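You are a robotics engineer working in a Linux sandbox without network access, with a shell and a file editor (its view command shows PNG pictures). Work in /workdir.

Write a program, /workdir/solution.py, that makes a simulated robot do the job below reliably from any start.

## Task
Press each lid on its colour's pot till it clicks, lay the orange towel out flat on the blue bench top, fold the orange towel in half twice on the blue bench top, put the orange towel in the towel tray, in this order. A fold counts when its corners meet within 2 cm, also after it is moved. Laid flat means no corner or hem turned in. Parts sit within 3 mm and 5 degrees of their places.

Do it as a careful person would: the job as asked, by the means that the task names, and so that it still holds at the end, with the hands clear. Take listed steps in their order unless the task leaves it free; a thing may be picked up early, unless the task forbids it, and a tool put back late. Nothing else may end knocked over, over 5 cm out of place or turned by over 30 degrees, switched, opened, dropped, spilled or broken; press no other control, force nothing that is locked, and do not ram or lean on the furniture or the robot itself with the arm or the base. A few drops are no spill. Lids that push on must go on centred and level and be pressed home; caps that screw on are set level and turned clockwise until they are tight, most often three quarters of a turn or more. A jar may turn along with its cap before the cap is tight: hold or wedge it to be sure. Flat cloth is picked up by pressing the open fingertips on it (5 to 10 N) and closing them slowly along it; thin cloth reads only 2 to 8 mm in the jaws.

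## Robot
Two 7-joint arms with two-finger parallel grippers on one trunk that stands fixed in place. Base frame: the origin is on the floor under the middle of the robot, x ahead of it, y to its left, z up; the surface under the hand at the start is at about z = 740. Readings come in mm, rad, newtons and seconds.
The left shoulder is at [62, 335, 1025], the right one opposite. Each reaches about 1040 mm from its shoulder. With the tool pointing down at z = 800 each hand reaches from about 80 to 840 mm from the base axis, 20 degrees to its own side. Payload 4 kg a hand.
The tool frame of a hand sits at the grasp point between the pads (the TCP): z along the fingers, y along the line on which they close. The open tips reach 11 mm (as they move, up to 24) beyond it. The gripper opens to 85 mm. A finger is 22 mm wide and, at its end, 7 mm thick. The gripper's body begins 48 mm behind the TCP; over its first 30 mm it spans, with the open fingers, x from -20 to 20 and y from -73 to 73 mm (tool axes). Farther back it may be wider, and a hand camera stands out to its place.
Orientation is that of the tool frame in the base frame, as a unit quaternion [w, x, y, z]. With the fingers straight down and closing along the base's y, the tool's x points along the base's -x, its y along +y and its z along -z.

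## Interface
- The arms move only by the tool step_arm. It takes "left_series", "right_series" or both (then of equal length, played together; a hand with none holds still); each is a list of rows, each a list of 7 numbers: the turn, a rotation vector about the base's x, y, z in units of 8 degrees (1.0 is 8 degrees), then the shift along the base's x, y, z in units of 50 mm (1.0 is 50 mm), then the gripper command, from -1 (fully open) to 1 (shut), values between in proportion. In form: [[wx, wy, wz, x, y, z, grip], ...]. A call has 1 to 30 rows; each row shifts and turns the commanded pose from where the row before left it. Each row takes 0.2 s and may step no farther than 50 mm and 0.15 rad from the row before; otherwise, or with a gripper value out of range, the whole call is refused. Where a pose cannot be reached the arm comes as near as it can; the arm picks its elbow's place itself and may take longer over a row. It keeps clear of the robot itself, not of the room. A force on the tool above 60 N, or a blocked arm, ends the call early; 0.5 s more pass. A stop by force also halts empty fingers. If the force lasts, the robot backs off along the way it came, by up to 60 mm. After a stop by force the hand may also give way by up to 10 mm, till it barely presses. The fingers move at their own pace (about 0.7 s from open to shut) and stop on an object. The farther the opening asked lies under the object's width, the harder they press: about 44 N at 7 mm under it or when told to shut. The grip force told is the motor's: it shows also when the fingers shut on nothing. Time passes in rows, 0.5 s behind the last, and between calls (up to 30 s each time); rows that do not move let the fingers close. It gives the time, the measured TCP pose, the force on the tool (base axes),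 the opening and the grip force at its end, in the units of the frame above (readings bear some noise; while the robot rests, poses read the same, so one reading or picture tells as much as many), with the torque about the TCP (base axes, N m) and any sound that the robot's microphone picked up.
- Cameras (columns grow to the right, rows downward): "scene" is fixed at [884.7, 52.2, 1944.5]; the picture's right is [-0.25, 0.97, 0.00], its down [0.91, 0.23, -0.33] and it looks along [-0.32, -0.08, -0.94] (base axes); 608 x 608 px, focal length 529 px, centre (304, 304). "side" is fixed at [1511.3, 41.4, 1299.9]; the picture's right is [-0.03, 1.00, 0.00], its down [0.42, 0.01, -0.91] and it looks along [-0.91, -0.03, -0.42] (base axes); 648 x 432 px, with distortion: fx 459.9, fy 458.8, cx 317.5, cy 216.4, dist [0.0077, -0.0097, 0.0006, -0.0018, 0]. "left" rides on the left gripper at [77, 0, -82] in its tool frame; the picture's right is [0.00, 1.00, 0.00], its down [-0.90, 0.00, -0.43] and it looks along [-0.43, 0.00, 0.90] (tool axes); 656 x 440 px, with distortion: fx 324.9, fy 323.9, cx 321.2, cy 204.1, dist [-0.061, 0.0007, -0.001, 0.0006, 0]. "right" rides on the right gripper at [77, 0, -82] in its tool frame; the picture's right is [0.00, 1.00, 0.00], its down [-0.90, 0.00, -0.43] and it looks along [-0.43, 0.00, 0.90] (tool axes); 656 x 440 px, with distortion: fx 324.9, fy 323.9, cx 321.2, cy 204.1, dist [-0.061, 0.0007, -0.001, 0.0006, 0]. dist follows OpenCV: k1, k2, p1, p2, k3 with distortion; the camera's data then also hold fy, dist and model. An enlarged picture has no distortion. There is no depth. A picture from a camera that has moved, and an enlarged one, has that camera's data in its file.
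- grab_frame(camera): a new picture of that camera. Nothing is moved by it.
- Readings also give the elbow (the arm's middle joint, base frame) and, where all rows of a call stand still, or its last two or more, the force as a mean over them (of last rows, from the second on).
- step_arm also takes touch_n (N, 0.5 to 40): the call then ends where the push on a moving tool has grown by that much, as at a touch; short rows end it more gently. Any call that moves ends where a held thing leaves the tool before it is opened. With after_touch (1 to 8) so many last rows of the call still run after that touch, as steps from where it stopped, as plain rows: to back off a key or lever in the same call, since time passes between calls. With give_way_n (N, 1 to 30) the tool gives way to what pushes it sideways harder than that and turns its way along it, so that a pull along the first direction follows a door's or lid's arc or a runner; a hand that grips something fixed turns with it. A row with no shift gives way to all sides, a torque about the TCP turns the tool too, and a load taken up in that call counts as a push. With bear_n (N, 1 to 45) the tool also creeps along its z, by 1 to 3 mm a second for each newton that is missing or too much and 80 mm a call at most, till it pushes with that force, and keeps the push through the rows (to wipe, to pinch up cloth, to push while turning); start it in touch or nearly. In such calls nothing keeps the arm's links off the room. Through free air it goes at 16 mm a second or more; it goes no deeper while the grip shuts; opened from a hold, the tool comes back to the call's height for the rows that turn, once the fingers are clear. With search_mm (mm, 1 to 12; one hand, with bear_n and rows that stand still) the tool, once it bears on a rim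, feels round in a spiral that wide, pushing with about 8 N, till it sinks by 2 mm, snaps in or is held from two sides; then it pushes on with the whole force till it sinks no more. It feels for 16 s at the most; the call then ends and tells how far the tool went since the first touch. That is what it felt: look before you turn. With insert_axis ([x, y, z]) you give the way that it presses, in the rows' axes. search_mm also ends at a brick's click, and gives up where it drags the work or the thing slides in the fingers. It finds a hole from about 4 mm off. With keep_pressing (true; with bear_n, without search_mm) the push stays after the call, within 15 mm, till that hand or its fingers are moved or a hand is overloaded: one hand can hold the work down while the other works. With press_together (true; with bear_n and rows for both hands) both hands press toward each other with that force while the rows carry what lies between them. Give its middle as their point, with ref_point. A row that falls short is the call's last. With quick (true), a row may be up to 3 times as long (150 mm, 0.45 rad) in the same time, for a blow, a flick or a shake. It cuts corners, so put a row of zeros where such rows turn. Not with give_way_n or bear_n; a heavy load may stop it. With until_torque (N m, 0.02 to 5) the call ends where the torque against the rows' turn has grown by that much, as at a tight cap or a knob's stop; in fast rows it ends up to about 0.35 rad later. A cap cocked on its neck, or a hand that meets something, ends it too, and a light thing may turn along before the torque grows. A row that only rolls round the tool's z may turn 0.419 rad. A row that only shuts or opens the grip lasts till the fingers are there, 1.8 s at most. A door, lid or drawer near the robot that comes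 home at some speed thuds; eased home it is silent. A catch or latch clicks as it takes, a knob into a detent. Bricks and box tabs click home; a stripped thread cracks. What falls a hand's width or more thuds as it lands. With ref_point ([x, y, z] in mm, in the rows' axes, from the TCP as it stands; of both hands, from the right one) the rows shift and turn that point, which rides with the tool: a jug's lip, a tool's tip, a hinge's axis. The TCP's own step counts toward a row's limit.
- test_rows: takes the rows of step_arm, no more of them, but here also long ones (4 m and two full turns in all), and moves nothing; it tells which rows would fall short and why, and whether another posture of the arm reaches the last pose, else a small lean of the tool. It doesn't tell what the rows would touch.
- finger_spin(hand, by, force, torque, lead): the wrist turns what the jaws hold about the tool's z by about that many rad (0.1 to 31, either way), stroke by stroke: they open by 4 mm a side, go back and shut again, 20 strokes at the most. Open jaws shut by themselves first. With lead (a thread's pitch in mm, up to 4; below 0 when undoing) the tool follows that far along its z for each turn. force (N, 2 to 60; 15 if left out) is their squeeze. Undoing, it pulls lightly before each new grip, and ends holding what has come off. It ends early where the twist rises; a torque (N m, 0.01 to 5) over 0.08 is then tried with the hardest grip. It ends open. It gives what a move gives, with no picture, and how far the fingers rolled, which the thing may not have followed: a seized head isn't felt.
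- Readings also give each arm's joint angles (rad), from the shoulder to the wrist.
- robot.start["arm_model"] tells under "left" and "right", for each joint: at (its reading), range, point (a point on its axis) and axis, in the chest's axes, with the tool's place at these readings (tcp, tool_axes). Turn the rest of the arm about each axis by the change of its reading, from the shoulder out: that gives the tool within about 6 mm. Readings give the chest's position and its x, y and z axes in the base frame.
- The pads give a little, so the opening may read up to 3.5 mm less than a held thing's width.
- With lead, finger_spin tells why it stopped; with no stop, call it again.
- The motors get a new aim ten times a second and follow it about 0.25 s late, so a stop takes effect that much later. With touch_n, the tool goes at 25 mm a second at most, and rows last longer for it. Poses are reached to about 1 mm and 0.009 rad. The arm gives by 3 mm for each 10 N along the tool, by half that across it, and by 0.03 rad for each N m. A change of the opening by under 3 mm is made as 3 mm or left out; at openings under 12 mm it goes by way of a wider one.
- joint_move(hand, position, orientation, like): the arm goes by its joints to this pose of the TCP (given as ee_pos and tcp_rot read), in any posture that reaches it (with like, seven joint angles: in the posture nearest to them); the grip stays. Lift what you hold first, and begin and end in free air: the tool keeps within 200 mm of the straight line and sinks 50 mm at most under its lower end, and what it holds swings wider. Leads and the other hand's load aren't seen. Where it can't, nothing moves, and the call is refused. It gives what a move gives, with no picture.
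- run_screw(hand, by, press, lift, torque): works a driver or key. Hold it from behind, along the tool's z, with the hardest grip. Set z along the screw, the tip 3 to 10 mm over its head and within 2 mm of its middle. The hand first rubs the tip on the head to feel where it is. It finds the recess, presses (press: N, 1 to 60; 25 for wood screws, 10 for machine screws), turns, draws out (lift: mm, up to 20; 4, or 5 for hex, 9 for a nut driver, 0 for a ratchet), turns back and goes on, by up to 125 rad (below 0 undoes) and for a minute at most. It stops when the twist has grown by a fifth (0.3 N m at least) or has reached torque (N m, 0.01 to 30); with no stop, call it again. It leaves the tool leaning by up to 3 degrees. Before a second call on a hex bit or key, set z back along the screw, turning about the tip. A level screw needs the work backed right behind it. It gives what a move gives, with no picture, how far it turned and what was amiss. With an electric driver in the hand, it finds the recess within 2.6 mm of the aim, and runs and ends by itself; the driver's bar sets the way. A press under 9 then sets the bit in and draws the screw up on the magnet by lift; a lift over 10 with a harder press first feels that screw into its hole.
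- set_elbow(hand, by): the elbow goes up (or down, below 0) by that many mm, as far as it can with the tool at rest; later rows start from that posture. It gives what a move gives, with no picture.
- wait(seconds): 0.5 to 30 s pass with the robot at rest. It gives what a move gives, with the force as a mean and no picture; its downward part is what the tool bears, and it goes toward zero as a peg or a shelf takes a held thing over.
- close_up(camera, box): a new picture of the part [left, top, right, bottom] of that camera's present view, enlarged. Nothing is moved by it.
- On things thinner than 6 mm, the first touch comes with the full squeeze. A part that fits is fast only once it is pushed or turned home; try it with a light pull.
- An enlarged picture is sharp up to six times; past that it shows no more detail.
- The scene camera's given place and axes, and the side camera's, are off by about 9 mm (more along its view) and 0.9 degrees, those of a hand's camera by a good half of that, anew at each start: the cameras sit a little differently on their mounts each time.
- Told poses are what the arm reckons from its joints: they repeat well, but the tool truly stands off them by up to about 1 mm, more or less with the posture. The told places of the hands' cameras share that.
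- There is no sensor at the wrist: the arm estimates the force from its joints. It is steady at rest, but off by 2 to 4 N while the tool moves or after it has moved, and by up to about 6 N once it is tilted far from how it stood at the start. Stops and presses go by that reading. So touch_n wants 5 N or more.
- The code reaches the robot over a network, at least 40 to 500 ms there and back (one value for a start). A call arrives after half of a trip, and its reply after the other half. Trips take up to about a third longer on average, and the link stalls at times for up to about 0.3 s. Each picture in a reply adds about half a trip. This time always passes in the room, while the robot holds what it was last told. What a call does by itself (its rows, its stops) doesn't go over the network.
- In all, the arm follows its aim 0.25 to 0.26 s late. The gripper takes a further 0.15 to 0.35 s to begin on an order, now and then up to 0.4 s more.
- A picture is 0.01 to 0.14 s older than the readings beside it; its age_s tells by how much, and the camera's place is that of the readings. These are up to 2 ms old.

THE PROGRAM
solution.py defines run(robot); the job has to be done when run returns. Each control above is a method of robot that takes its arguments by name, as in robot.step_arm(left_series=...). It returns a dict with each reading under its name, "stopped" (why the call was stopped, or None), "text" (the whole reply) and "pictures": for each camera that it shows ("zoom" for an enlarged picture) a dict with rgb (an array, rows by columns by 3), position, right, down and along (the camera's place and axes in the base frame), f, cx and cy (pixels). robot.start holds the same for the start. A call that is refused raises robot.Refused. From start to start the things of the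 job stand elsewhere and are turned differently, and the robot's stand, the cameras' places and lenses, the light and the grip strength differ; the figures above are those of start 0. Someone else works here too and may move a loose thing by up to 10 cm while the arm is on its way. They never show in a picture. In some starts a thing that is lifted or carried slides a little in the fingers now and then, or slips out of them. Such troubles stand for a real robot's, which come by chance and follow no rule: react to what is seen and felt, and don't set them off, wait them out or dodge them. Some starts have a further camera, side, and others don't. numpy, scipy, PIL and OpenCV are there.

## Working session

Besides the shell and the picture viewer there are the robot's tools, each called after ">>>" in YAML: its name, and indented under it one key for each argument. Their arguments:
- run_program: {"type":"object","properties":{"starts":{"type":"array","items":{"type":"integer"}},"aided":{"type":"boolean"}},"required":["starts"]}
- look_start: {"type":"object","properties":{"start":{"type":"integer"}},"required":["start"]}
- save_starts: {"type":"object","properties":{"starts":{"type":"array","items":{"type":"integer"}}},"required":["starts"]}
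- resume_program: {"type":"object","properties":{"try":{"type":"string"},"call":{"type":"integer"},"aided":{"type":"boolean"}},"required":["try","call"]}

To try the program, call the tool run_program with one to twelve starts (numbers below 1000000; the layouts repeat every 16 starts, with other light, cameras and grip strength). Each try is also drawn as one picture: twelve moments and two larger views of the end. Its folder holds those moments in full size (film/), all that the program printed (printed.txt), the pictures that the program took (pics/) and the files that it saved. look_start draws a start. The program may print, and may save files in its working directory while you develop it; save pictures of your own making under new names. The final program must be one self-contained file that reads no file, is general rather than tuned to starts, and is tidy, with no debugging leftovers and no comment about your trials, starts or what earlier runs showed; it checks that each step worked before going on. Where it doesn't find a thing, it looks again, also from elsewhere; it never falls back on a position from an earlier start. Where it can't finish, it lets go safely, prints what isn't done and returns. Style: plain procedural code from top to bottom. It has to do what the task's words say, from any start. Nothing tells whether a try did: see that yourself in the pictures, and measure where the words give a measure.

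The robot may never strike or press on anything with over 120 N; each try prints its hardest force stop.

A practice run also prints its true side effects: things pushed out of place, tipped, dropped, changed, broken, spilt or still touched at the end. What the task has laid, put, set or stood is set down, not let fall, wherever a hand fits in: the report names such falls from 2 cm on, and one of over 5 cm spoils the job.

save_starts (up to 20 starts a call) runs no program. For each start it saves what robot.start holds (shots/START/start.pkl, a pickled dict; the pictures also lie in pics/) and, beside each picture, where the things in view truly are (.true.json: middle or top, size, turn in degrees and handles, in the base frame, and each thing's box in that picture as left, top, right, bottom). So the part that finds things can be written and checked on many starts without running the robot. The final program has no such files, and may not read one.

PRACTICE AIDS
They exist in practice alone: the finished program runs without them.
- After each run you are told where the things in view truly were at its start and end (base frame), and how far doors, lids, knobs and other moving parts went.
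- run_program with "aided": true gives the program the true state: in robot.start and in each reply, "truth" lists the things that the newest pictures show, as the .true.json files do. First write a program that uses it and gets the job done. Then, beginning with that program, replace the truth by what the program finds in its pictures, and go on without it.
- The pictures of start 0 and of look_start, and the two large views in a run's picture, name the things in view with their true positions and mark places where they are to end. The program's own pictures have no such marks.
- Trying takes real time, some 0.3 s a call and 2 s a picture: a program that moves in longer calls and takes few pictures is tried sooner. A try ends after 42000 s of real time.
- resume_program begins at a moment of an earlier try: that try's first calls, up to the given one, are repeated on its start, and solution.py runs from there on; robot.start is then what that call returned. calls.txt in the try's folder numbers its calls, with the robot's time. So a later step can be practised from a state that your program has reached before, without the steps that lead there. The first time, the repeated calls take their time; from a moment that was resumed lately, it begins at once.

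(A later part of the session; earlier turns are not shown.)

```bash
cd /workdir && ls && wc -l src/* && cat src/10_motion.py
```

```text
build.py
dev
pics
runs
shots
solution.py
src
src_028
src_037
src_038
src_052
src_056
src_064
src_067
src_079
src_080
src_095
src_097
src_108
src_old1
start0
v
  228 src/10_motion.py
   79 src/20_seeing.py
  274 src/30_lids.py
  110 src/35_bench.py
  198 src/40_towelsight.py
  281 src/50_handling.py
  242 src/60_spread.py
  277 src/70_fold.py
   24 src/90_run.py
 1713 total
"""Caps the four paint pots, then spreads the towel, folds it twice and lays it in the tray.

Lengths are in mm and angles in degrees, in the base frame. A pose of a hand is an array of seven:
the place of its TCP (3), the lean of its fingers toward x and y (2), its yaw and its opening.
"""
import cv2
import numpy as np
from scipy.optimize import least_squares
from scipy.spatial.transform import Rotation

HANDS = ("left", "right")
SIDE = {"left": 1, "right": -1}
OTHER = {"left": "right", "right": "left"}
SHOULDER = {"left": np.array([62.0, 335.0, 1025.0]), "right": np.array([62.0, -335.0, 1025.0])}
UPPER_ARM, FOREARM, HAND_LENGTH = 421.0, 314.0, 310.0
FINGERS_DOWN = np.diag([-1.0, 1.0, -1.0])
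CAMERA_PLACE = np.array([77.0, 0.0, -82.0])
SIGHT_LINE = np.array([-0.391, 0.0, 0.921])   # through a hand camera's picture, a little above its middle
UP = np.array([0.0, 0.0, 1.0])
BENCH = 740.0
OPEN, FINGER_WIDTH = 85.0, 22.0

state = {}   # the robot, its latest reply, and what has been found out about the room
aim = {}     # the pose that each hand was last brought to
mount = {}   # how each hand camera sits off its told place: a shift and a turn in tool axes


class Trouble(Exception):
    """The job cannot go on."""


# ---------------------------------------------------------------- geometry

def length(vector):
    return float(np.linalg.norm(vector))


def unit(vector):
    return np.asarray(vector, float) / max(length(vector), 1e-9)


def heading(angle):
    return np.array([np.cos(np.radians(angle)), np.sin(np.radians(angle))])


def left_of(direction):
    return np.array([-direction[1], direction[0]])


def angle_of(vector):
    return float(np.degrees(np.arctan2(vector[1], vector[0])))


def wrap(angle, period=360):
    return (angle + period / 2) % period - period / 2


def bearing(hand, place):
    """The direction from the hand's shoulder to a place."""
    return angle_of(np.asarray(place)[:2] - SHOULDER[hand][:2])


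def pose(place, z, yaw, opening, lean=(0, 0)):
    return np.array([place[0], place[1], z, lean[0], lean[1], yaw, opening], float)


def shifted(old, shift=(0, 0, 0), opening=None):
    new = old.copy()
    new[:len(shift)] += shift
    if opening is not None:
        new[6] = opening
    return new


def tool_axes(at):
    lean = Rotation.from_rotvec([at[4], -at[3], 0], degrees=True)
    return (lean * Rotation.from_euler("z", at[5], degrees=True)).as_matrix() @ FINGERS_DOWN


def tip_reach(opening):
    """How far the fingertips stand beyond the TCP."""
    return np.sqrt(57.15 ** 2 - (opening / 2 - 6) ** 2) - 32.85


def within_reach(hand, at):
    """Whether the arm gets there with its elbow up, neither stretched out nor too bent at the wrist."""
    fingers = tool_axes(at)[:, 2]
    wrist = at[:3] - HAND_LENGTH * fingers - SHOULDER[hand]
    far = length(wrist)
    if not 260 < far < 712:
        return False
    bend = np.arccos((FOREARM ** 2 + far ** 2 - UPPER_ARM ** 2) / (2 * FOREARM * far))
    rise = np.arctan2(wrist[2], length(wrist[:2])) - bend
    forearm = np.append(unit(wrist[:2]) * np.cos(rise), np.sin(rise))
    return forearm @ fingers > np.cos(np.radians(103))


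def leant_out(hand, at):
    """The pose with its fingers leant away from the shoulder, or toward it, as far as reaching it takes."""
    outward = heading(bearing(hand, at))
    for lean in sorted(range(-30, 80, 2), key=abs):
        new = shifted(at, [0, 0, 0, *(lean * outward)])
        if within_reach(hand, new):
            return new
    return at


# ---------------------------------------------------------------- motion

def reading(hand, name):
    return np.array(state["reply"][hand + "_" + name], float)


def measured_axes(hand):
    return Rotation.from_quat(np.roll(reading(hand, "tcp_rot"), -1)).as_matrix()


def adopt_measured_pose(hand):
    axes = measured_axes(hand)
    lean = unit(axes[:2, 2]) * np.degrees(np.arccos(np.clip(-axes[2, 2], -1, 1)))
    upright = Rotation.from_rotvec([-lean[1], lean[0], 0], degrees=True).as_matrix() @ axes
    yaw = aim[hand][5] + wrap(angle_of(-upright[:, 0]) - aim[hand][5])
    aim[hand] = np.array([*reading(hand, "ee_pos"), *lean, yaw, aim[hand][6]])


def row_between(old, new):
    turn = Rotation.from_matrix(tool_axes(new) @ tool_axes(old).T).as_rotvec(degrees=True)
    grip = np.clip(1 - 2 * new[6] / OPEN, -1, 1)
    return [round(float(value), 6) for value in (*(turn / 8), *((new[:3] - old[:3]) / 50), grip)]


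def move(*legs, step=45.0, **options):
    """Moves through the legs and tells whether the end was reached.

    A leg is a dict of poses by hand. It may also set its own "step" a row, or its least number of "rows".
    """
    hands = [hand for hand in HANDS if any(hand in leg for leg in legs)]
    track = [{hand: aim[hand] for hand in hands}]
    for leg in legs:
        start = track[-1]
        change = {hand: leg.get(hand, start[hand]) - start[hand] for hand in hands}
        rows = max(max(length(way[:3]) / leg.get("step", step), (length(way[3:5]) + abs(way[5])) / 8)
                   for way in change.values())
        rows = max(leg.get("rows", 1), int(np.ceil(rows - 1e-6)))
        for row in range(1, rows + 1):
            track.append({hand: shifted(start[hand], way[:6] * row / rows, start[hand][6] + way[6])
                          for hand, way in change.items()})
    state["told"] = ""
    for first in range(0, len(track) - 1, 30):
        part = track[first:first + 31]
        series = {hand + "_series": [row_between(old[hand], new[hand]) for old, new in zip(part, part[1:])]
                  for hand in hands}
        state["reply"] = state["robot"].step_arm(**series, **options)
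        state["told"] += state["reply"]["text"]
        aim.update(part[-1])
        cut_short = bool(state["reply"]["stopped"]) or "out of reach" in state["reply"]["text"]
        if cut_short:
            break
    for hand in hands:
        adopt_measured_pose(hand)
    return not cut_short


def set_opening(hands, opening):
    move({hand: shifted(aim[hand], opening=opening) for hand in hands})


def swing_to(hand, at):
    """Goes to a pose in free air by the joints, which also brings the elbow up."""
    posture = [-np.radians(bearing(hand, at)), 0.45, 0.0, 1.5, 0.0, 1.2, 0.0]
    orientation = np.roll(Rotation.from_matrix(tool_axes(at)).as_quat(), 1)
    try:
        state["reply"] = state["robot"].joint_move(
            hand=hand, position=at[:3].tolist(), orientation=orientation.tolist(), like=posture)
    except state["robot"].Refused:
        return False
    aim[hand] = shifted(at, opening=aim[hand][6])
    adopt_measured_pose(hand)
    return length(aim[hand][:3] - at[:3]) < 10


def raise_elbow(hand):
    try:
        state["reply"] = state["robot"].set_elbow(hand=hand, by=200)
    except state["robot"].Refused:
        pass


def travel(hand, to, height=870.0):
    """Takes an empty hand to a pose, crossing the bench at a safe height; tells whether it got there."""
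    def raised(at):
        return leant_out(hand, shifted(at, [0, 0, max(0.0, height - at[2])]))

    def cross():
        return move(*[{hand: raised(at)} for at in (aim[hand], to) if at[2] < height - 1], {hand: to})

    if cross():
        return True
    for arm in HANDS:
        raise_elbow(arm)
    if cross():
        return True
    move({hand: shifted(aim[hand], [0, 0, max(0.0, 930 - aim[hand][2])])})
    above = raised(shifted(to, [0, 0, max(0.0, 930 - to[2])]))
    return swing_to(hand, above) and move({hand: to})


def rest_pose(hand):
    place = SHOULDER[hand][:2] + [330, SIDE[hand] * 220]
    return pose(place, 1000, bearing(hand, place) + 180, OPEN)


def park(hand):
    if length(aim[hand][:3] - rest_pose(hand)[:3]) > 30:
        travel(hand, rest_pose(hand))


def take_over(robot):
    """Starts both arms off from their resting places with the elbows up."""
    state.clear()
    state.update(robot=robot, reply=robot.start, told="", twist={})
    for hand in HANDS:
        aim[hand] = pose((0, 0), 0, 180, OPEN)
        mount[hand] = np.zeros(6)
        adopt_measured_pose(hand)
    for hand in HANDS:
        if not swing_to(hand, rest_pose(hand)):
            park(hand)
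```

```bash
cd /workdir && cat src/50_handling.py src/60_spread.py
```

```text
# ---------------------------------------------------------------- handling the towel
#
# A grip is a place, the direction along which the fingers close there, and the direction in which the cloth is to
# lead off toward the other hand. Cloth buckles best along its weave, so the fingers close along an edge if one shows.

PINCH_OPENING = 40.0
EASING = 14.0        # how far a new pinch is lifted before its thickness is read
FIRM_GRIP = 17.0     # newtons
HEM_INSET, SIDE_INSET = 28.0, 18.0   # how far in from the hem and from the side a corner is pinched


class Lost(Exception):
    """The towel is not held, or does not lie, as it should."""


def thickness(hand):
    return float(reading(hand, "gripper_width"))


def has_cloth(hand):
    return aim[hand][6] == 0 and thickness(hand) >= 0.8


def fingertips(hand):
    return aim[hand][:3] + tool_axes(aim[hand])[:, 2] * tip_reach(aim[hand][6])


def tips_pose(place, height, yaw, opening, lean):
    """The pose that has its fingertips over a place, their lowest edge that high above the bench."""
    at = pose(place, BENCH + height + 11 * np.sin(np.radians(length(lean))), yaw, opening, lean)
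    return shifted(at, -tool_axes(at)[:, 2] * tip_reach(opening))


def level_pose(hand, place, height, yaw, opening, lean=(0, 0)):
    """A pose with both fingertips equally high, as near that yaw and lean as the reach allows."""
    outward = bearing(hand, place)
    askew = wrap(yaw - outward, 180)
    for swivel in range(0, 91, 10):
        eased = np.sign(askew) * min(swivel, abs(askew))
        way = heading(outward + askew - eased)
        for tilt in sorted(range(-24, 25 + swivel // 3, 2), key=lambda tilt: abs(tilt - way @ lean)):
            at = tips_pose(place, height, yaw - eased, opening, tilt * way)
            if within_reach(hand, at) and within_reach(hand, shifted(at, [0, 0, 45])):
                return at
    raise Lost


def holding(hand, place, height, lead, lean=(0, 0)):
    """The pose that holds the pinched cloth over a place, leading off from the fingers along `lead`."""
    outward = bearing(hand, place)
    yaw = outward + 180 + np.clip(wrap(angle_of(lead) - state["twist"][hand] - outward - 180), -140, 140)
    for tilt in sorted(range(-30, 82, 2), key=abs):
        at = tips_pose(place, height, yaw, 0, lean + tilt * heading(outward))
        if within_reach(hand, at):
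            break
    return at


def kept_apart(places, pose_for):
    """Poses over a place for each hand, leant apart as far as wrists and cameras need; a far hand leans least."""
    for lean in range(0, 32, 2):
        toward = {hand: unit(places.get(OTHER[hand], place) - place) for hand, place in places.items()}
        poses = {hand: pose_for(hand, lean * min(1, 1 + way[0]) * way) for hand, way in toward.items()}
        wrists = [at[:3] - HAND_LENGTH * tool_axes(at)[:, 2] for at in poses.values()]
        cameras = [at[:3] + tool_axes(at) @ CAMERA_PLACE for at in poses.values()]
        if len(poses) == 1 or (length(wrists[0] - wrists[1]) > 240 and length(cameras[0] - cameras[1]) > 110):
            break
    return poses


def both_holding(middle, height, span, line=90.0):
    """Both hands either side of a place, `line` pointing from the right one to the left one."""
    places = {hand: middle + SIDE[hand] * heading(line) * span / 2 for hand in HANDS}
    return kept_apart(places, lambda hand, lean: holding(hand, places[hand], height, -SIDE[hand] * heading(line), lean))


def pinch_yaw(hand, place, closing, lead):
    """Of the two yaws that close the fingers along a direction, the one that leaves the wrist room to turn."""
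    wanted = angle_of(lead) + 180 + 45 * SIDE[hand]
    middle = bearing(hand, place) + 180
    turn = wrap(wanted + wrap(angle_of(closing) + 90 - wanted, 180) - middle)
    return middle + (turn if abs(turn) <= 118 else wrap(turn + 180))


def pressing_poses(grips, opening):
    """The poses that put the fingertips on the bench at these grips."""
    def pressing(hand, lean):
        return level_pose(hand, grips[hand][0], -2, pinch_yaw(hand, *grips[hand]), opening, lean)

    return kept_apart({hand: grip[0] for hand, grip in grips.items()}, pressing)


def hover(poses):
    for hand, at in sorted(poses.items()):
        if not travel(hand, shifted(at, [0, 0, 45]), height=at[2] + 90 * (length(aim[hand][:2] - at[:2]) > 30)):
            raise Lost


def touch_down(poses, pile):
    """Brings the hovering fingertips down on cloth that is at most `pile` high."""
    move({hand: shifted(at, [0, 0, pile + 6]) for hand, at in poses.items()}, step=20)
    move(poses, step=5, touch_n=6)


def finger_rows(hands, opening, pace, drift=None):
    """Legs that open or shut the fingers by `pace` a row, their tips level; each hand shifts by its drift meanwhile."""
    before = max(aim[hand][6] for hand in hands)
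    legs = []
    for part in np.linspace(0, 1, round(abs(opening - before) / pace) + 1)[1:]:
        width = before + part * (opening - before)
        sink = tip_reach(before) - tip_reach(width)
        # Rows that also shift a little do not wait for the fingers, which then move evenly.
        legs.append({hand: shifted(aim[hand], sink * tool_axes(aim[hand])[:, 2]
                                   + part * (drift or {}).get(hand, np.array([0.5, 0, 0])), width) for hand in hands})
    return legs


def work_fingers(hands, opening, force, drift=None):
    """Opens or shuts the fingers slowly while they press on the cloth."""
    move({"rows": 2}, *finger_rows(hands, opening, 5, drift), bear_n=force)


def tighten(hands, thickest):
    """Jaws that have come to rest on cloth without squeezing it flat do so once they are slackened and shut again."""
    for _ in range(3):
        slack = [hand for hand in hands
                 if thickness(hand) > (1 if reading(hand, "grasp_force") < FIRM_GRIP else thickest)]
        if slack:
            note('slack', [(hand, thickness(hand), float(reading(hand, 'grasp_force'))) for hand in slack])  #dev
            move(*[{"rows": rows, **{hand: shifted(aim[hand], [0, 0, rise], part * (thickness(hand) + 3)) for hand in slack}}
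                   for rise, part, rows in ((-8, 0, 2), (-9, 1, 2), (-8, 0, 4), (0, 0, 2))])


def ease_up(grips, thickest=OPEN):
    """Lifts new holds a little: the fingers only shut fully, and show what they have, once they are off the bench."""
    halfway, lifted = ({hand: shifted(aim[hand], [0, 0, part * EASING]) for hand in grips} for part in (0.5, 1))
    move(halfway, {"rows": 1}, lifted, {"rows": 1}, step=EASING / 4)
    tighten(grips, thickest)
    for hand, (place, closing, lead) in grips.items():
        state["twist"][hand] = angle_of(lead) - aim[hand][5]
        note('pinched', hand, np.round(place), 'w', thickness(hand), 'g', reading(hand, 'grasp_force'), 'lean', round(length(aim[hand][3:5])), 'twist', round(wrap(state['twist'][hand])))  #dev


def ease_down(hands):
    move({hand: shifted(aim[hand], [0, 0, -EASING]) for hand in hands}, step=EASING / 4)


def withdraw(hands):
    move({hand: shifted(aim[hand], -50 * tool_axes(aim[hand])[:, 2]) for hand in hands}, step=17)


def let_go(hands, opening=50.0):
    set_opening(hands, opening)
    withdraw(hands)


def pinch(grips, pile):
    """Presses the open fingertips on the cloth and closes them along it; tells whether each hand holds a fold."""
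    poses = pressing_poses(grips, PINCH_OPENING)
    hover(poses)
    touch_down(poses, pile)
    empty = list(grips)
    for last in (False, True):
        work_fingers(empty, 0, 9)
        ease_up({hand: grips[hand] for hand in empty})
        empty = [hand for hand in grips if thickness(hand) <= 1]
        if not empty:
            return True
        ease_down(grips if last else empty)
        work_fingers(grips if last else empty, PINCH_OPENING, 6)
    withdraw(grips)
    return False


def smooth_out(strokes, pile):
    """Sets two fingertips down at a place and spreads them: one holds the cloth, the other wipes it outward."""
    grips = {hand: (place + 6 * outward, outward, -outward) for hand, (place, outward) in strokes.items()}
    poses = pressing_poses(grips, 12)
    closing = {hand: heading(at[5] + 90) for hand, at in poses.items()}
    outward = {hand: way * np.sign(way @ strokes[hand][1]) for hand, way in closing.items()}
    hover(poses)
    touch_down({hand: shifted(at, [0, 0, 0, *(2 * outward[hand])]) for hand, at in poses.items()}, pile)
    work_fingers(strokes, 70, 7, {hand: np.append(29 * way, 0) for hand, way in outward.items()})
    withdraw(strokes)
    report('smoothed')  #dev


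def fingers_fit(place, closing):
    reach = PINCH_OPENING / 2 + 14
    return all(room_at(point) > 3 for point in patch(place, closing, (-reach, 0, reach), left_of(closing), (-13, 13)))


def corner_grip(corner, deep=False):
    """A grip at a point of the outline where the fingers have room, or None."""
    tip, hem, side, inward = (corner[part] for part in ("tip", "hem", "side", "inward"))
    grips = [(tip + depth * inward, heading(angle_of(inward) + turn), inward)
             for depth in (32, 44, 56) for turn in (0, 30, -30, 60, -60)]
    if corner["woven"] and deep:
        grips.insert(0, (tip + 60 * inward, side, inward))
    elif corner["woven"]:
        grips[:0] = [(tip + (SIDE_INSET + more) * hem + (HEM_INSET + further) * side, side, hem)
                     for more, further in ((0, 0), (12, 0), (0, 12))]
    return next((grip for grip in grips if fingers_fit(*grip[:2])), None)


def take_corner(hand, corner, deep=False):
    """Looks closely at a point of the outline and pinches it up; gives it as seen then, or None."""
    expected = corner["tip"]
    for _ in range(2):
        grip = corner_grip(corner, deep)
        if grip is None:
            return None
        turn = wrap(pinch_yaw(hand, *grip) - bearing(hand, grip[0]) - 180)
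        plan = plan_of(look(hand, corner["tip"] + 10 * corner["inward"], BENCH, 250, np.clip(turn, -90, 90)))
        close = [seen for seen in corners_of(plan) if length(seen["tip"] - expected) < 45]
        note('examine', hand, np.round(corner['tip']), [(np.round(c['tip']), c['flaws']) for c in close])  #dev
        if close and close[0]["flaw"] < max(1, corner["flaw"]):
            corner = close[0]
        elif close:
            corner = dict(corner, tip=nearest([seen["tip"] for seen in close], expected, 45))
        grip = corner_grip(corner, deep)
        if grip is None or not share(plan, "cloth", grip[0]):
            return None
        if pinch({hand: grip}, 14.0 if corner["flaw"] < 1 else 30.0):
            return corner
    return None


def carry(*legs, step=40.0):
    """Moves hands that hold the towel, and makes sure that they still do."""
    arrived = move(*legs, step=step)
    if not arrived or not all(has_cloth(hand) for hand in HANDS if any(hand in leg for leg in legs)):
        raise Lost


def held_line():
    """Middle, span and direction of the line from the right hand's fingertips to the left one's."""
    left, right = fingertips("left")[:2], fingertips("right")[:2]
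    return (left + right) / 2, length(left - right), angle_of(left - right)


def hoist(to, height, span, line):
    """Lifts the towel with both hands till it hangs free, then takes it over a place."""
    middle, _, start = held_line()
    turn = wrap(line - start)
    carry({hand: leant_out(hand, shifted(aim[hand], [0, 0, 20])) for hand in HANDS}, step=10)
    carry(*[both_holding(middle + part ** 2 * (to - middle), 20 + min(1, 1.6 * part) * (height - 20), span,
                         start + part * turn) for part in np.linspace(0, 1, 9)[1:]], step=32)


def tauten(middle, height, most):
    """Draws the hands apart till the cloth between them pulls; gives a span that keeps it nearly taut."""
    taut = not move(both_holding(middle, height, most), step=2.5, touch_n=8)
    span = held_line()[1] - 7 * taut
    note('taut', taut, round(span), reading('left', 'ft_force'), reading('right', 'ft_force'))  #dev
    return span


def laying_path(end, direction, hanging, last_height=5.0):
    """Places and heights for a hold that lets hanging cloth touch down trailing, and lays it out up to `end`."""
    stations = [(1.25 * hanging + 70, hanging + 7), (hanging + 10, hanging - 18), (hanging - 40, hanging - 38),
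                (40, 28), (0, last_height)]
    return [(end - way * direction, height) for way, height in stations]


def put_down():
    """Lowers whatever the hands still hold onto the free strip of bench and lets go of it."""
    holders = [hand for hand in HANDS if has_cloth(hand)]
    if len(holders) == 2:
        move(both_holding(strip_place(330), 330, min(held_line()[1], 240)))
    for hand in HANDS:
        if hand not in holders[:1] and length(aim[hand][:3] - rest_pose(hand)[:3]) > 30:
            let_go([hand])
            park(hand)
    for hand in holders[:1]:
        lead = (0, -SIDE[hand])
        move({hand: leant_out(hand, shifted(aim[hand], [0, 0, max(0.0, 930 - aim[hand][2])]))},
             {hand: holding(hand, strip_place(400), 420, lead)}, {hand: holding(hand, strip_place(130), 20, lead), "step": 30})
        let_go([hand])


# ---------------------------------------------------------------- laying it out flat

HEM_SPAN = TOWEL_WIDTH - 2 * SIDE_INSET   # between two holds on the corners of a hem
HEM_DROP = TOWEL_LENGTH - HEM_INSET - 8   # how far the towel hangs down from them
CLEAN = 0.8                               # the most flaw that a corner may have to be trusted as one of the towel's own


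def hand_for(corner):
    """The hand that, holding this corner, has the hem hanging on the robot's side of its fingers."""
    return "left" if left_of(corner["hem"]) @ corner["side"] > 0 else "right"


def can_pinch(hand, corner):
    try:
        pressing_poses({hand: corner_grip(corner)}, PINCH_OPENING)
    except Lost:
        return False
    return True


def take_hold(plan, stacked, skip):
    """Pinches the towel at its best corner after `skip` of them; gives the hand, and whether that corner is clean.

    Once it has been folded, its own corners are those on the near right.
    """
    corners = [corner for corner in corners_of(plan) if corner_grip(corner)]
    if stacked:
        corners.sort(key=lambda corner: corner["tip"].sum())
    for corner in (corners[skip:] + corners[:skip])[:4]:
        fitting = hand_for(corner) if corner["woven"] else "left" if corner["inward"][1] < 0 else "right"
        hand = fitting if can_pinch(fitting, corner) else OTHER[fitting]
        park(OTHER[hand])
        taken = take_corner(hand, corner)
        if taken:
            return hand, taken["flaw"] < CLEAN and hand_for(taken) == hand
    raise Lost


def trail_out(hand):
    """Hangs the towel from a hand and trails it out on the bench; gives the corners at its end, the best first."""
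    side = SIDE[hand]
    rise = leant_out(hand, shifted(aim[hand], [0, 0, max(0.0, 930 - aim[hand][2])]))
    carry({hand: rise}, {hand: holding(hand, strip_place(210, -side * 140), 530, (0, -side))}, {"rows": 3})
    carry({hand: holding(hand, strip_place(210, side * 120), 270, (0, -side))},
          {hand: holding(hand, strip_place(210, side * 225), 150, (0, -side))}, step=30)
    expected = strip_place(210, -side * 60)
    plan = plan_of(look(OTHER[hand], expected, BENCH, 400, side * 90 - bearing(OTHER[hand], expected)))
    trailing = [corner for corner in corners_of(plan)
                if length(corner["tip"] - fingertips(hand)[:2]) > 215 and side * corner["inward"][1] > -0.2]
    note('trailing', [(np.round(c['tip']), c['flaws']) for c in trailing])  #dev
    return sorted(trailing, key=lambda corner: 40 * np.clip(corner["flaw"], 1, 2) + side * corner["tip"][1])


def leave_lying(hand):
    """Lowers a hold to the bench and lets go, without disturbing the rest of the towel."""
    park(OTHER[hand])
    place = np.clip(fingertips(hand)[:2], strip_place(0, -160), strip_place(600, 160))
    move({hand: holding(hand, place, 15, (0, -SIDE[hand]))}, step=30)
    let_go([hand])


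def lay_as_triangle(keeper):
    """Lays the towel down from two opposite ends and lets go of one; the corners between point to the robot."""
    free, side = OTHER[keeper], SIDE[keeper]
    span = np.clip(held_line()[1] - 10, 240, 320)
    carry(both_holding(strip_place(200), 280, span), both_holding(strip_place(150), 390, span))
    span = tauten(strip_place(150), 390, 390)
    carry(both_holding(strip_place(20), 330, span), {"rows": 2}, step=25)
    side_view()  #dev
    aside = next((side * way for way in range(-20, 90, 10)
                  if room_at(strip_place(360, side * (way - span / 2))) > 60), side * 90)
    carry(both_holding(strip_place(125), 215, span), both_holding(strip_place(320, aside), 72, span),
          both_holding(strip_place(360, aside), 68, span), step=26)
    carry({free: holding(free, strip_place(360, aside - side * (span / 2 - 15)), 20, (0, side))}, step=20)
    let_go([free])
    raise_elbow(keeper)


def take_other_end_of_hem(keeper):
    """Looks for the corner whose hem runs to the hand that holds the triangle, and pinches it with the other."""
    free, held = OTHER[keeper], fingertips(keeper)[:2]
    corners = corners_of(plan_of(look(free, held - [200, SIDE[keeper] * 150], BENCH, 380)))
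    note('peaks', keeper, np.round(held), [(np.round(c['tip']), round(float(c['flaw']), 1), round(c['hem'] @ unit(held - c['tip']), 2), round(length(held - c['tip']))) for c in corners])  #dev
    for corner in corners:
        to_keeper = held - corner["tip"]
        if corner["woven"] and corner["hem"] @ unit(to_keeper) > 0.88 and 155 < length(to_keeper) < TOWEL_WIDTH + 5:
            return take_corner(free, corner) is not None
    return False


def take_hem_by_triangle(plan, stacked, skip):
    """Tries to get hold of both ends of a hem of the crumpled towel; where it cannot, it leaves cleaner corners bare."""
    keeper, trusted = take_hold(plan, stacked, skip)
    trailing = trail_out(keeper)
    if not trailing:
        put_down()
        return False
    trusted = trusted and thickness(keeper) < 3.5
    note('keeper', keeper, trusted, thickness(keeper), [round(float(c['flaw']), 1) for c in trailing])  #dev
    if trusted or all(corner["flaw"] >= CLEAN for corner in trailing):
        if any(take_corner(OTHER[keeper], corner, deep=trusted) for corner in trailing[:2]):
            lay_as_triangle(keeper)
            if take_other_end_of_hem(keeper):
                return True
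    leave_lying(keeper)
    return False


def take_bare_hem(ends):
    """Pinches both ends of a hem at once; tells whether it has them."""
    left, right = sorted(ends, key=lambda end: -end["tip"][1] - 0.15 * SIDE[hand_for(end)] * TOWEL_WIDTH / 2)
    return pinch({"left": corner_grip(left), "right": corner_grip(right)}, 24)


def lay_from_hem():
    """Lays the towel down toward the robot, till the held hem is past the bench's edge and can fall open there.

    A towel that trails bunched up would slide off, so that one is left well in on the bench.
    """
    span = np.clip(held_line()[1], 200, HEM_SPAN - 8)
    hoist(strip_place(300), HEM_DROP + 45, span, 90)
    span = tauten(strip_place(300), HEM_DROP + 45, HEM_SPAN)
    path = laying_path(strip_place(-24), heading(180), HEM_DROP)
    carry(both_holding(path[0][0], HEM_DROP + 30, span), both_holding(*path[0], span), {"rows": 2}, step=25)
    side_view()  #dev
    carry(*[both_holding(*station, span) for station in path[1:-1]], step=24)
    inner_strip = patch(strip_place(120), heading(0), range(0, 290, 10), heading(90), range(-200, 201, 10))
    covered = share(plan_of(view_from("scene")), "cloth", inner_strip)
    note('covered', round(covered, 2))  #dev
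    depth, height = (max(-50, 212 - state["near"]), 12) if covered > 0.47 else (130, 28)
    carry(both_holding(strip_place(depth), height, span), step=24)
    report('laid')  #dev
    let_go(HANDS)


def hangs_over_edge(outline):
    """Whether the towel lies open across the bench's near edge."""
    at_edge = outline[outline[:, 0] < state["near"] + 15]
    far_end = outline[outline[:, 0] > outline[:, 0].max() - 70]
    return len(at_edge) > 0 and np.ptp(at_edge[:, 1]) > 200 and np.ptp(far_end[:, 1]) > 250


def front():
    """How far in from the near edge the hands can work on a hem."""
    return max(31, 315 - state["near"])


def draw_in(plan):
    """Presses the shut fingertips on the towel's far end and slides it till all of it is on the bench."""
    shape = shape_of(plan)
    far = shape["corners"][np.argsort(shape["corners"][:, 0])[2:]]
    across = unit(far[0] - far[1]) * np.sign(far[0][1] - far[1][1])
    start, goal = far.mean(0) + 75 * left_of(across), strip_place(front() + TOWEL_LENGTH - 75)

    def pressing(part):
        way = unit(across + part * (heading(90) - across))
        return {hand: level_pose(hand, start + part * (goal - start) + SIDE[hand] * 122 * way, -2, 180, 0) for hand in HANDS}

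    hover(pressing(0))
    touch_down(pressing(0), 12)
    move({"rows": 2}, *[{hand: shifted(at, [0, 0, 2]) for hand, at in pressing(part).items()}
                        for part in np.linspace(0.1, 1, 10)], step=16, bear_n=7)
    withdraw(HANDS)


def lies_flat(shape):
    """Whether the towel shows its full size, straight edges and all four corners."""
    full_size = np.all(shape["sizes"] > [TOWEL_LENGTH - 6, TOWEL_WIDTH - 15])
    return full_size and shape["ends"].max() < 15 and shape["gaps"].max() < 9 and shape["stray"] < 3.2


def nearly_flat(shape):
    return np.all(shape["sizes"] > [TOWEL_LENGTH - 70, TOWEL_WIDTH - 14]) and shape["stray"] < 4.2


def smooth_corners(shape):
    """Wipes out the corners that are curled or turned in, and the near hem if that is folded back."""
    along, folded_back = shape["along"], TOWEL_LENGTH - shape["sizes"][0]
    for end in (-1, 1):
        strokes = {}
        for corner, gap in zip(shape["corners"], shape["gaps"]):
            side = np.sign((corner - shape["centre"]) @ left_of(along))
            hand, outward = "left" if side > 0 else "right", unit(end * along + side * left_of(along))
            if end * (corner - shape["centre"]) @ along < 0:
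                continue
            if end < 0 and folded_back > 12:
                strokes[hand] = (corner + (folded_back + 26) * along - side * 30 * left_of(along), -along)
            elif gap > 6:
                strokes[hand] = (corner - max(70, 2 * gap + 26) * outward, outward)
        note('strokes', end, list(strokes))  #dev
        if strokes:
            for hand in set(HANDS) - set(strokes):
                park(hand)
            smooth_out(strokes, 14)


def spread_towel(stacked):
    """Lays the towel out flat, choosing each move by how it lies; gives its plan.

    `stacked` tells that it may still be folded, so that what looks like a corner is several of them.
    """
    draws = wipes = hem_grasps = losses = curls = 0
    while True:
        plan = overview()
        shape = shape_of(plan)
        curled = lies_flat(shape) and curls < 2 and corner_stands_up(shape)
        if lies_flat(shape) and not curled:
            return plan
        stacked = stacked and not nearly_flat(shape)
        hems = [hem for hem in bare_hems(plan) if all(corner_grip(end) for end in hem)]
        if curled:
            curls += 1
            hems.sort(key=lambda hem: hem[0]["tip"][0])
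        try:
            if hangs_over_edge(plan["outline"]) and draws < 2 and not stacked:
                note('ACTION draw')  #dev
                draws += 1
                draw_in(plan)
            elif nearly_flat(shape) and wipes < 1 and not curled:
                note('ACTION smooth')  #dev
                wipes += 1
                smooth_corners(shape)
            elif state["reply"]["time"] > state["deadline"]:
                raise Trouble("the towel could not be laid out flat in time")
            else:
                note('ACTION', hem_grasps, [[(np.round(c['tip']), round(float(c['flaw']), 1)) for c in hem] for hem in hems])  #dev
                if hems and hem_grasps < 3 and not stacked:
                    hem_grasps += 1
                    held = take_bare_hem(hems[-1 if nearly_flat(shape) else 0])
                else:
                    hem_grasps = 0
                    held = take_hem_by_triangle(plan, stacked, losses % 3)
                stacked, losses = False, 0
                if held:
                    lay_from_hem()
                    draws = wipes = 0
        except Lost:
            note('LOST', __import__('traceback').format_exc().split('File')[-2:])  #dev
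            losses += 1
            put_down()
```

```bash
cd /workdir && cat src/70_fold.py src/90_run.py
```

```text
# ---------------------------------------------------------------- folding it and putting it away

FOLDED_ONCE = np.array([TOWEL_WIDTH, TOWEL_LENGTH / 2])
FOLDED_TWICE = np.array([TOWEL_LENGTH / 2, TOWEL_WIDTH / 2])
GRIP_MARGIN = 20.0                   # between a hold on a crease and the towel's edge
EDGE_DEPTH = 40.0                    # how far in from its side the folded towel is held
TOWEL_TIME = 2500.0                  # seconds after which no fresh attempt at the towel is begun

# Ways to leave a hold, as steps outward, upward and in the opening: tipping its ridge over, or letting it sink.
TIPPING = ((5, 0, 10), (10, 1, 20), (15, 2, 30), (22, 5, 30), (29, 9, 30), (34, 16, 30), (36, 32, 30), (36, 60, 30))
SINKING = ((4, 0, 10), (9, 0, 20), (14, 0, 30), (19, 0, 40), (19, 4, 40), (19, 12, 40), (19, 24, 40), (19, 40, 40))

# The way of the holds in the second fold, with a look between its stretches: to the left, height, lag of the left hand.
FOLD_PATH = (((-148, 264, 11), (-24, 238, 11), (20, 216, 11), (62, 172, 11)), ((94, 134, 11), (92, 126, 10), (56, 82, 6)),
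             ((26, 42, 2), (-11, 9, 0)))

# The way of the hold into the tray: its place along and across the tray, its height, and how the towel then lies turned.
TRAY_PATH = ((-76, -90, 62, 50), (-68, -30, 44, 42), (-45, 35, 34, 30), (10, 56, 30, 12), (66, 56, 28, 0), (78, 56, 13, -2))


def neatly_folded(shape, sizes, slack=0):
    """Whether the layers lie on each other so well that they cover hardly more than one of them does."""
    excess = shape["sizes"] - sizes
    return max(-excess.min() - 20, excess.max() - 5, *(shape["ends"] - 15), *(shape["gaps"] - 14), 4 * shape["stray"] - 16) < slack


def corners_meet(plan):
    """Whether the four corners of the twice folded towel lie within 2 cm of each other.

    Where they do not, they make steps in its outline, or one layer sticks out and widens the hems' end.
    """
    shape = shape_of(plan)
    points = plan["outline"] @ np.column_stack([shape["along"], left_of(shape["along"])])
    end = points[points[:, 0] < points[:, 0].min() + 50]
    stack = end[end[:, 1] < end[:, 1].min() + 60]
    steps = length(stack[np.argmin(stack @ [5, 1])] - stack[np.argmin(stack @ [1, 5])])
    note('meet', round(steps, 1), round(np.ptp(end[:, 1]), 1))  #dev
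    return neatly_folded(shape, FOLDED_TWICE, 18) and steps < 23.5 and np.ptp(end[:, 1]) < FOLDED_TWICE[1] + 9.5


def leave_holds(ways):
    """Lets go with each hand by its steps, in its outward direction."""
    tracks = [[leant_out(hand, shifted(aim[hand], [*(way * outward), rise], opening)) for way, rise, opening in steps]
              for hand, (outward, steps) in ways.items()]
    move(*[dict(zip(ways, poses)) for poses in zip(*tracks)])
    report('released')  #dev


def take_middle(plan, shape):
    """Pinches the flat towel at both ends of its middle line; tells whether it has them.

    The stripe near that line serves as a mark, which each hand finds again from close by.
    """
    along, line = shape["along"], left_of(shape["along"])
    ends = {hand: shape["centre"] + SIDE[hand] * line * (TOWEL_WIDTH / 2 - GRIP_MARGIN) for hand in HANDS}
    to_stripe = np.mean([on_stripe(plan, end, along) - end for end in ends.values()], axis=0)

    def grips():
        return {hand: (end, -along, -SIDE[hand] * line) for hand, end in ends.items()}

    hover(pressing_poses(grips(), PINCH_OPENING))
    seen = {hand: plan_of(snap(hand)) for hand in HANDS}
    if not all(undisturbed(plan, close_plan) for close_plan in seen.values()):
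        return False
    note('middle', np.round(to_stripe, 1), [np.round(on_stripe(seen[hand], end + to_stripe, along) - to_stripe - end, 1) for hand, end in ends.items()])  #dev
    ends = {hand: on_stripe(seen[hand], end + to_stripe, along) - to_stripe for hand, end in ends.items()}
    return pinch(grips(), 8)


def fold_across(plan):
    """Folds the flat towel hem to hem, with the crease away from the robot; gives its plan."""
    for _ in range(3):
        shape = shape_of(plan)
        if not lies_flat(shape):
            break
        if take_middle(plan, shape):
            toward_left_arm = np.clip(-20 - state["middle"], 0, max(0, state["half width"] - 167))
            crease, span = strip_place(max(232, 560 - state["near"]), toward_left_arm), held_line()[1]
            path = laying_path(crease, heading(0), TOWEL_LENGTH / 2 - 8)
            hoist(path[0][0], path[0][1] + 18, span, 90)
            carry(both_holding(*path[0], span), {"rows": 3}, step=20)
            carry(*[both_holding(*station, span) for station in path[1:]], step=18)
            leave_holds(dict.fromkeys(HANDS, (heading(0), TIPPING)))
            return overview(430, crease - [100, 0])
        plan = overview()
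    raise Lost


def sweep_poses(hand, edge, inward, depth, yaw, pile):
    """Poses that keep a fingertip `depth` in from an edge, on cloth `pile` high, while the other sweeps in on the bench.

    The hand leans along the edge only where its reach demands it, as the lowest layer slips under a slanting fingertip.
    """
    along, widest = left_of(inward), min(depth + 16, OPEN)
    for slant in sorted(range(-40, 41, 2), key=abs):
        poses = []
        for width in np.linspace(widest, 0, round(widest / 4) + 1):
            tilt = min(6, np.degrees(np.arctan(pile / (width + 7))))
            at = tips_pose(edge + (depth - width / 2) * inward, 0, yaw, width, slant * along + tilt * inward)
            poses.append(shifted(at, [0, 0, 11 * (np.sin(np.radians(abs(slant))) - np.sin(np.radians(length(at[3:5])))) - 2]))
        if all(within_reach(hand, at) for at in (shifted(poses[0], [0, 0, 45]), shifted(poses[-1], [0, 0, EASING]))):
            return poses
    raise Lost


def holds_all_layers(hand, inward, thickest):
    """Whether the hand squeezes its cloth flat and has left no layer lying on the bench outside its fingers."""
    outside_fingers = patch(fingertips(hand)[:2], unit(tool_axes(aim[hand])[:2, 0]), range(-2, 13, 2), -inward, range(18, 27, 2))
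    seen = share(plan_of(snap(hand)), "orange", outside_fingers)
    note('layers', hand, thickness(hand), round(seen, 2))  #dev
    return has_cloth(hand) and thickness(hand) < thickest and seen < 0.3


def take_edges(plan, edges, line, thickest):
    """Takes all layers of the towel at an edge with each hand and lifts them a little; tells whether it has them.

    Loose layers do not follow a pinch from above, so one fingertip pins them and the other sweeps them up against it.
    """
    empty = list(edges)
    for count in range(3):
        hover({hand: sweep_poses(hand, *edges[hand])[0] for hand in empty})
        seen = {hand: plan_of(snap(hand), BENCH + 3) for hand in empty}
        if plan and not count and not all(undisturbed(plan, close_plan) for close_plan in seen.values()):
            return False
        if "right" in edges and not count:
            note('edge was', np.round(edges['right'][0], 1))  #dev
            edges["right"] = (edge_near(seen["right"], *edges["right"][:2], 20), *edges["right"][1:])
            note('edge is', np.round(edges['right'][0], 1))  #dev
        tracks = {hand: sweep_poses(hand, *edges[hand]) for hand in empty}
        touch_down({hand: tracks[hand][0] for hand in empty}, 12)
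        report('down')  #dev
        rows = max(len(tracks[hand]) for hand in empty)
        move({"rows": 4}, *[{hand: shifted(tracks[hand][max(0, len(tracks[hand]) - left)], [0, 0, aim[hand][2] - tracks[hand][0][2]])
                             for hand in empty} for left in range(rows - 1, 0, -1)], bear_n=10)
        report('shut')  #dev
        ease_up({hand: (edges[hand][0], None, -SIDE[hand] * line) for hand in empty}, thickest)
        move({hand: leant_out(hand, shifted(aim[hand], [0, 0, BENCH + 32 - fingertips(hand)[2]])) for hand in edges}, step=10)
        report('eased')  #dev
        empty = [hand for hand in edges if not holds_all_layers(hand, edges[hand][1], thickest + 0.4 + count)]
        if not empty:
            return True
        move({hand: shifted(aim[hand], [0, 0, -24]) for hand in edges}, step=10)
        for hand in empty if count < 2 else edges:
            leave_holds({hand: (-edges[hand][1], SINKING)})
            press_ridge(hand, -edges[hand][1])
    return False


def press_ridge(hand, outward):
    """Flattens what is left of a hold on an edge, from where the hand has left it."""
    at = aim[hand]
    report('before press')  #dev
    move({hand: shifted(at, [*(8 * outward), -16])}, {hand: shifted(at, [*(14 * outward), -44]), "step": 6}, {"rows": 2}, step=20)
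    report('pressed')  #dev
    move({hand: shifted(at, [*(14 * outward), 0])}, step=20)
    report('after press')  #dev


def turned(vector, angle):
    return vector[0] * heading(angle) + vector[1] * heading(angle + 90)


def side_holds(holds, corner, angle, way, height, lag):
    """Poses that hold the towel's side `way` to the left of where it would lie with its corner at that place and angle.

    The left hand has the stiff first crease, which bends in a wider arc, so it stays lower and lags by an angle.
    """
    places = {hand: corner + turned([0, way], angle) + turned(hold, angle - lag) for hand, hold in holds.items()}
    heights = {"right": height, "left": height - np.interp(height, (20, 110), (0, 29))}
    return kept_apart(places, lambda hand, lean: holding(hand, places[hand], heights[hand], -SIDE[hand] * heading(angle - lag), lean))


def free_corner(expected, angle):
    """Place and angle of the hems' corner of the lower half, as the right hand sees it past the cloth that it holds."""
    plan = plan_of(snap("right"))
    start, line, scatter = fit_line(np.array([edge_near(plan, expected + way * heading(angle), heading(angle + 90), 70)
                                              for way in (40, 60, 80, 100)]))
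    on_side = start + (expected - start) @ line * line
    corner = edge_near(plan, on_side + 20 * left_of(line), line, 40) - 20 * left_of(line)
    note('corner', np.round(corner), round(angle_of(line), 1), round(scatter, 1))  #dev
    return (corner, angle_of(line)) if scatter < 3 and line @ heading(angle) > 0.94 else (expected, angle)


def lay_doubled(holds, start, start_angle):
    """Lays the hanging towel's lower half down to the left, then comes back and puts the held corners on the free ones."""
    corner, angle = np.array([start[0], state["middle"] - 17]), 0
    way, _, lag = FOLD_PATH[0][0]
    carry(*[side_holds(holds, start + part * (corner + [0, way] - start), (1 - part) * start_angle, 0, 40 + part * 242, part * lag)
            for part in np.linspace(0.2, 1, 5)], {"rows": 3}, step=30)
    report('hanging')  #dev
    for index, stations in enumerate(FOLD_PATH):
        if index:
            corner, angle = free_corner(corner, angle)
        carry(*[side_holds(holds, corner, angle, *station) for station in stations], step=16)
        report('station')  #dev
    leave_holds({"left": (heading(angle), TIPPING)})
    leave_holds({"right": (heading(angle - 90), SINKING)})
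    press_ridge("right", heading(angle - 90))
    return corner + turned(FOLDED_TWICE / 2, angle)


def fold_again(plan):
    """Folds the doubled towel side to side, with the crease to the left; gives its plan."""
    for count in range(4):
        shape = shape_of(plan)
        if not neatly_folded(shape, FOLDED_ONCE, 20 if count else 5):
            break
        angle = wrap(angle_of(shape["along"]) + 90, 180)
        line, across = heading(angle), heading(angle + 90)
        hem, crease = (nearest(shape["corners"], shape["centre"] + way * line - 110 * across, 200) for way in (-100, 100))
        edges = {"right": (hem + 14 * line, across, EDGE_DEPTH, angle + 180, 2),
                 "left": (crease + (GRIP_MARGIN + 6) * across, heading(angle + 188), 22, angle + 98, 2)}
        if take_edges(None if count else plan, edges, line, 5.4):
            hem = edges["right"][0] - 14 * line
            holds = {hand: turned(fingertips(hand)[:2] - hem, -angle) for hand in HANDS}
            plan = overview(400, lay_doubled(holds, hem, angle))
            note('STAGE fold2')  #dev
            if corners_meet(plan) and not corner_stands_up(shape_of(plan)):
                return plan
            break
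        plan = overview(430, shape["centre"])
    raise Lost


def draw_into_tray(angle):
    """Draws the held towel, which lies at that angle, over the bench and the tray's rim; hanging, its layers would part."""
    centre, along, _ = state["tray"]
    tray_angle = angle_of(along)
    start = np.array([*turned(fingertips("left")[:2] - centre, -tray_angle), 30, angle - tray_angle])
    at_wall = np.array([min(-72, start[0] / 2 - 33), -165, 58, 50])
    carry(*[{"left": holding("left", centre + turned(place, tray_angle), height, -heading(tray_angle + turn))}
            for *place, height, turn in ((2 * start + at_wall) / 3, at_wall, *TRAY_PATH)], step=14)
    report('laid')  #dev
    leave_holds({"left": (along, SINKING)})


def put_in_tray(plan):
    """Takes the folded towel into the tray by the corner where its creases meet, and checks that it lies there as neatly."""
    find_tray([state["tray"][0]] + tray_spots())
    for count in range(4):
        shape = shape_of(plan)
        along, angle = shape["along"], angle_of(shape["along"])
        edge = nearest(shape["corners"], shape["centre"] + turned(FOLDED_TWICE / 2, angle), 200) - 27 * left_of(along)
        if take_edges(None if count else plan, {"left": (edge, -along, 32, angle + 90, 4)}, along, 12):
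            draw_into_tray(angle)
            plan = overview(400, state["tray"][0], BENCH + 6)
            if corners_meet(plan) and max(outside("tray", point) for point in plan["outline"]) < 3:
                return
            break
        plan = overview(400, shape["centre"])
        if not corners_meet(plan):
            break
    raise Lost


def see_to_towel():
    """Spreads, folds and puts away the towel, beginning again wherever a step has gone wrong."""
    find_free_strip()
    state["deadline"] = state["reply"]["time"] + TOWEL_TIME
    stacked = False
    while state["reply"]["time"] < state["deadline"]:
        plan = spread_towel(stacked)
        note('STAGE flat')  #dev
        try:
            plan = fold_across(plan)
            note('STAGE fold1')  #dev
            plan = fold_again(plan)
            put_in_tray(plan)
            note('STAGE tray')  #dev
            return
        except Lost:
            note('LOST', __import__('traceback').format_exc().split('File')[-2:])  #dev
            put_down()
            stacked = True
    raise Trouble("the towel did not come out neatly folded")


def run(robot):
    robot = Trace(robot); globals()['note'] = robot.note  #dev
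    take_over(robot)
    steps = [(cap_pots, "pressing all lids on"), (see_to_towel, "spreading and folding the towel and putting it in the tray")]
    try:
        while steps:
            steps[0][0]()
            del steps[0]
        print("The lids are on, and the towel lies folded in the tray.")
    except Trouble as trouble:
        print(f"Stopped, as {trouble}. Not done:", "; ".join(words for _, words in steps))
    for hand in HANDS:
        park(hand)


def side_view():  #dev
    if 'side' in state["robot"].start["pictures"]: state["robot"].grab_frame(camera="side")  #dev
def report(tag):  #dev
    for t in state['reply'].get('truth', []):  #dev
        if t['name'] == 'orange towel':  #dev
            o = np.array(t['own_corners']); d = lambda i, j: round(length(o[i] - o[j]))  #dev
            note('REPORT', tag, 'hems', d(0, 1), d(3, 2), 'sides', d(0, 3), d(1, 2), 'diag', d(0, 2), d(1, 3), 'top', t['top_z'], 'open', t['lies_open'], np.round(o - [0, 0, 740]).astype(int).tolist())  #dev
```

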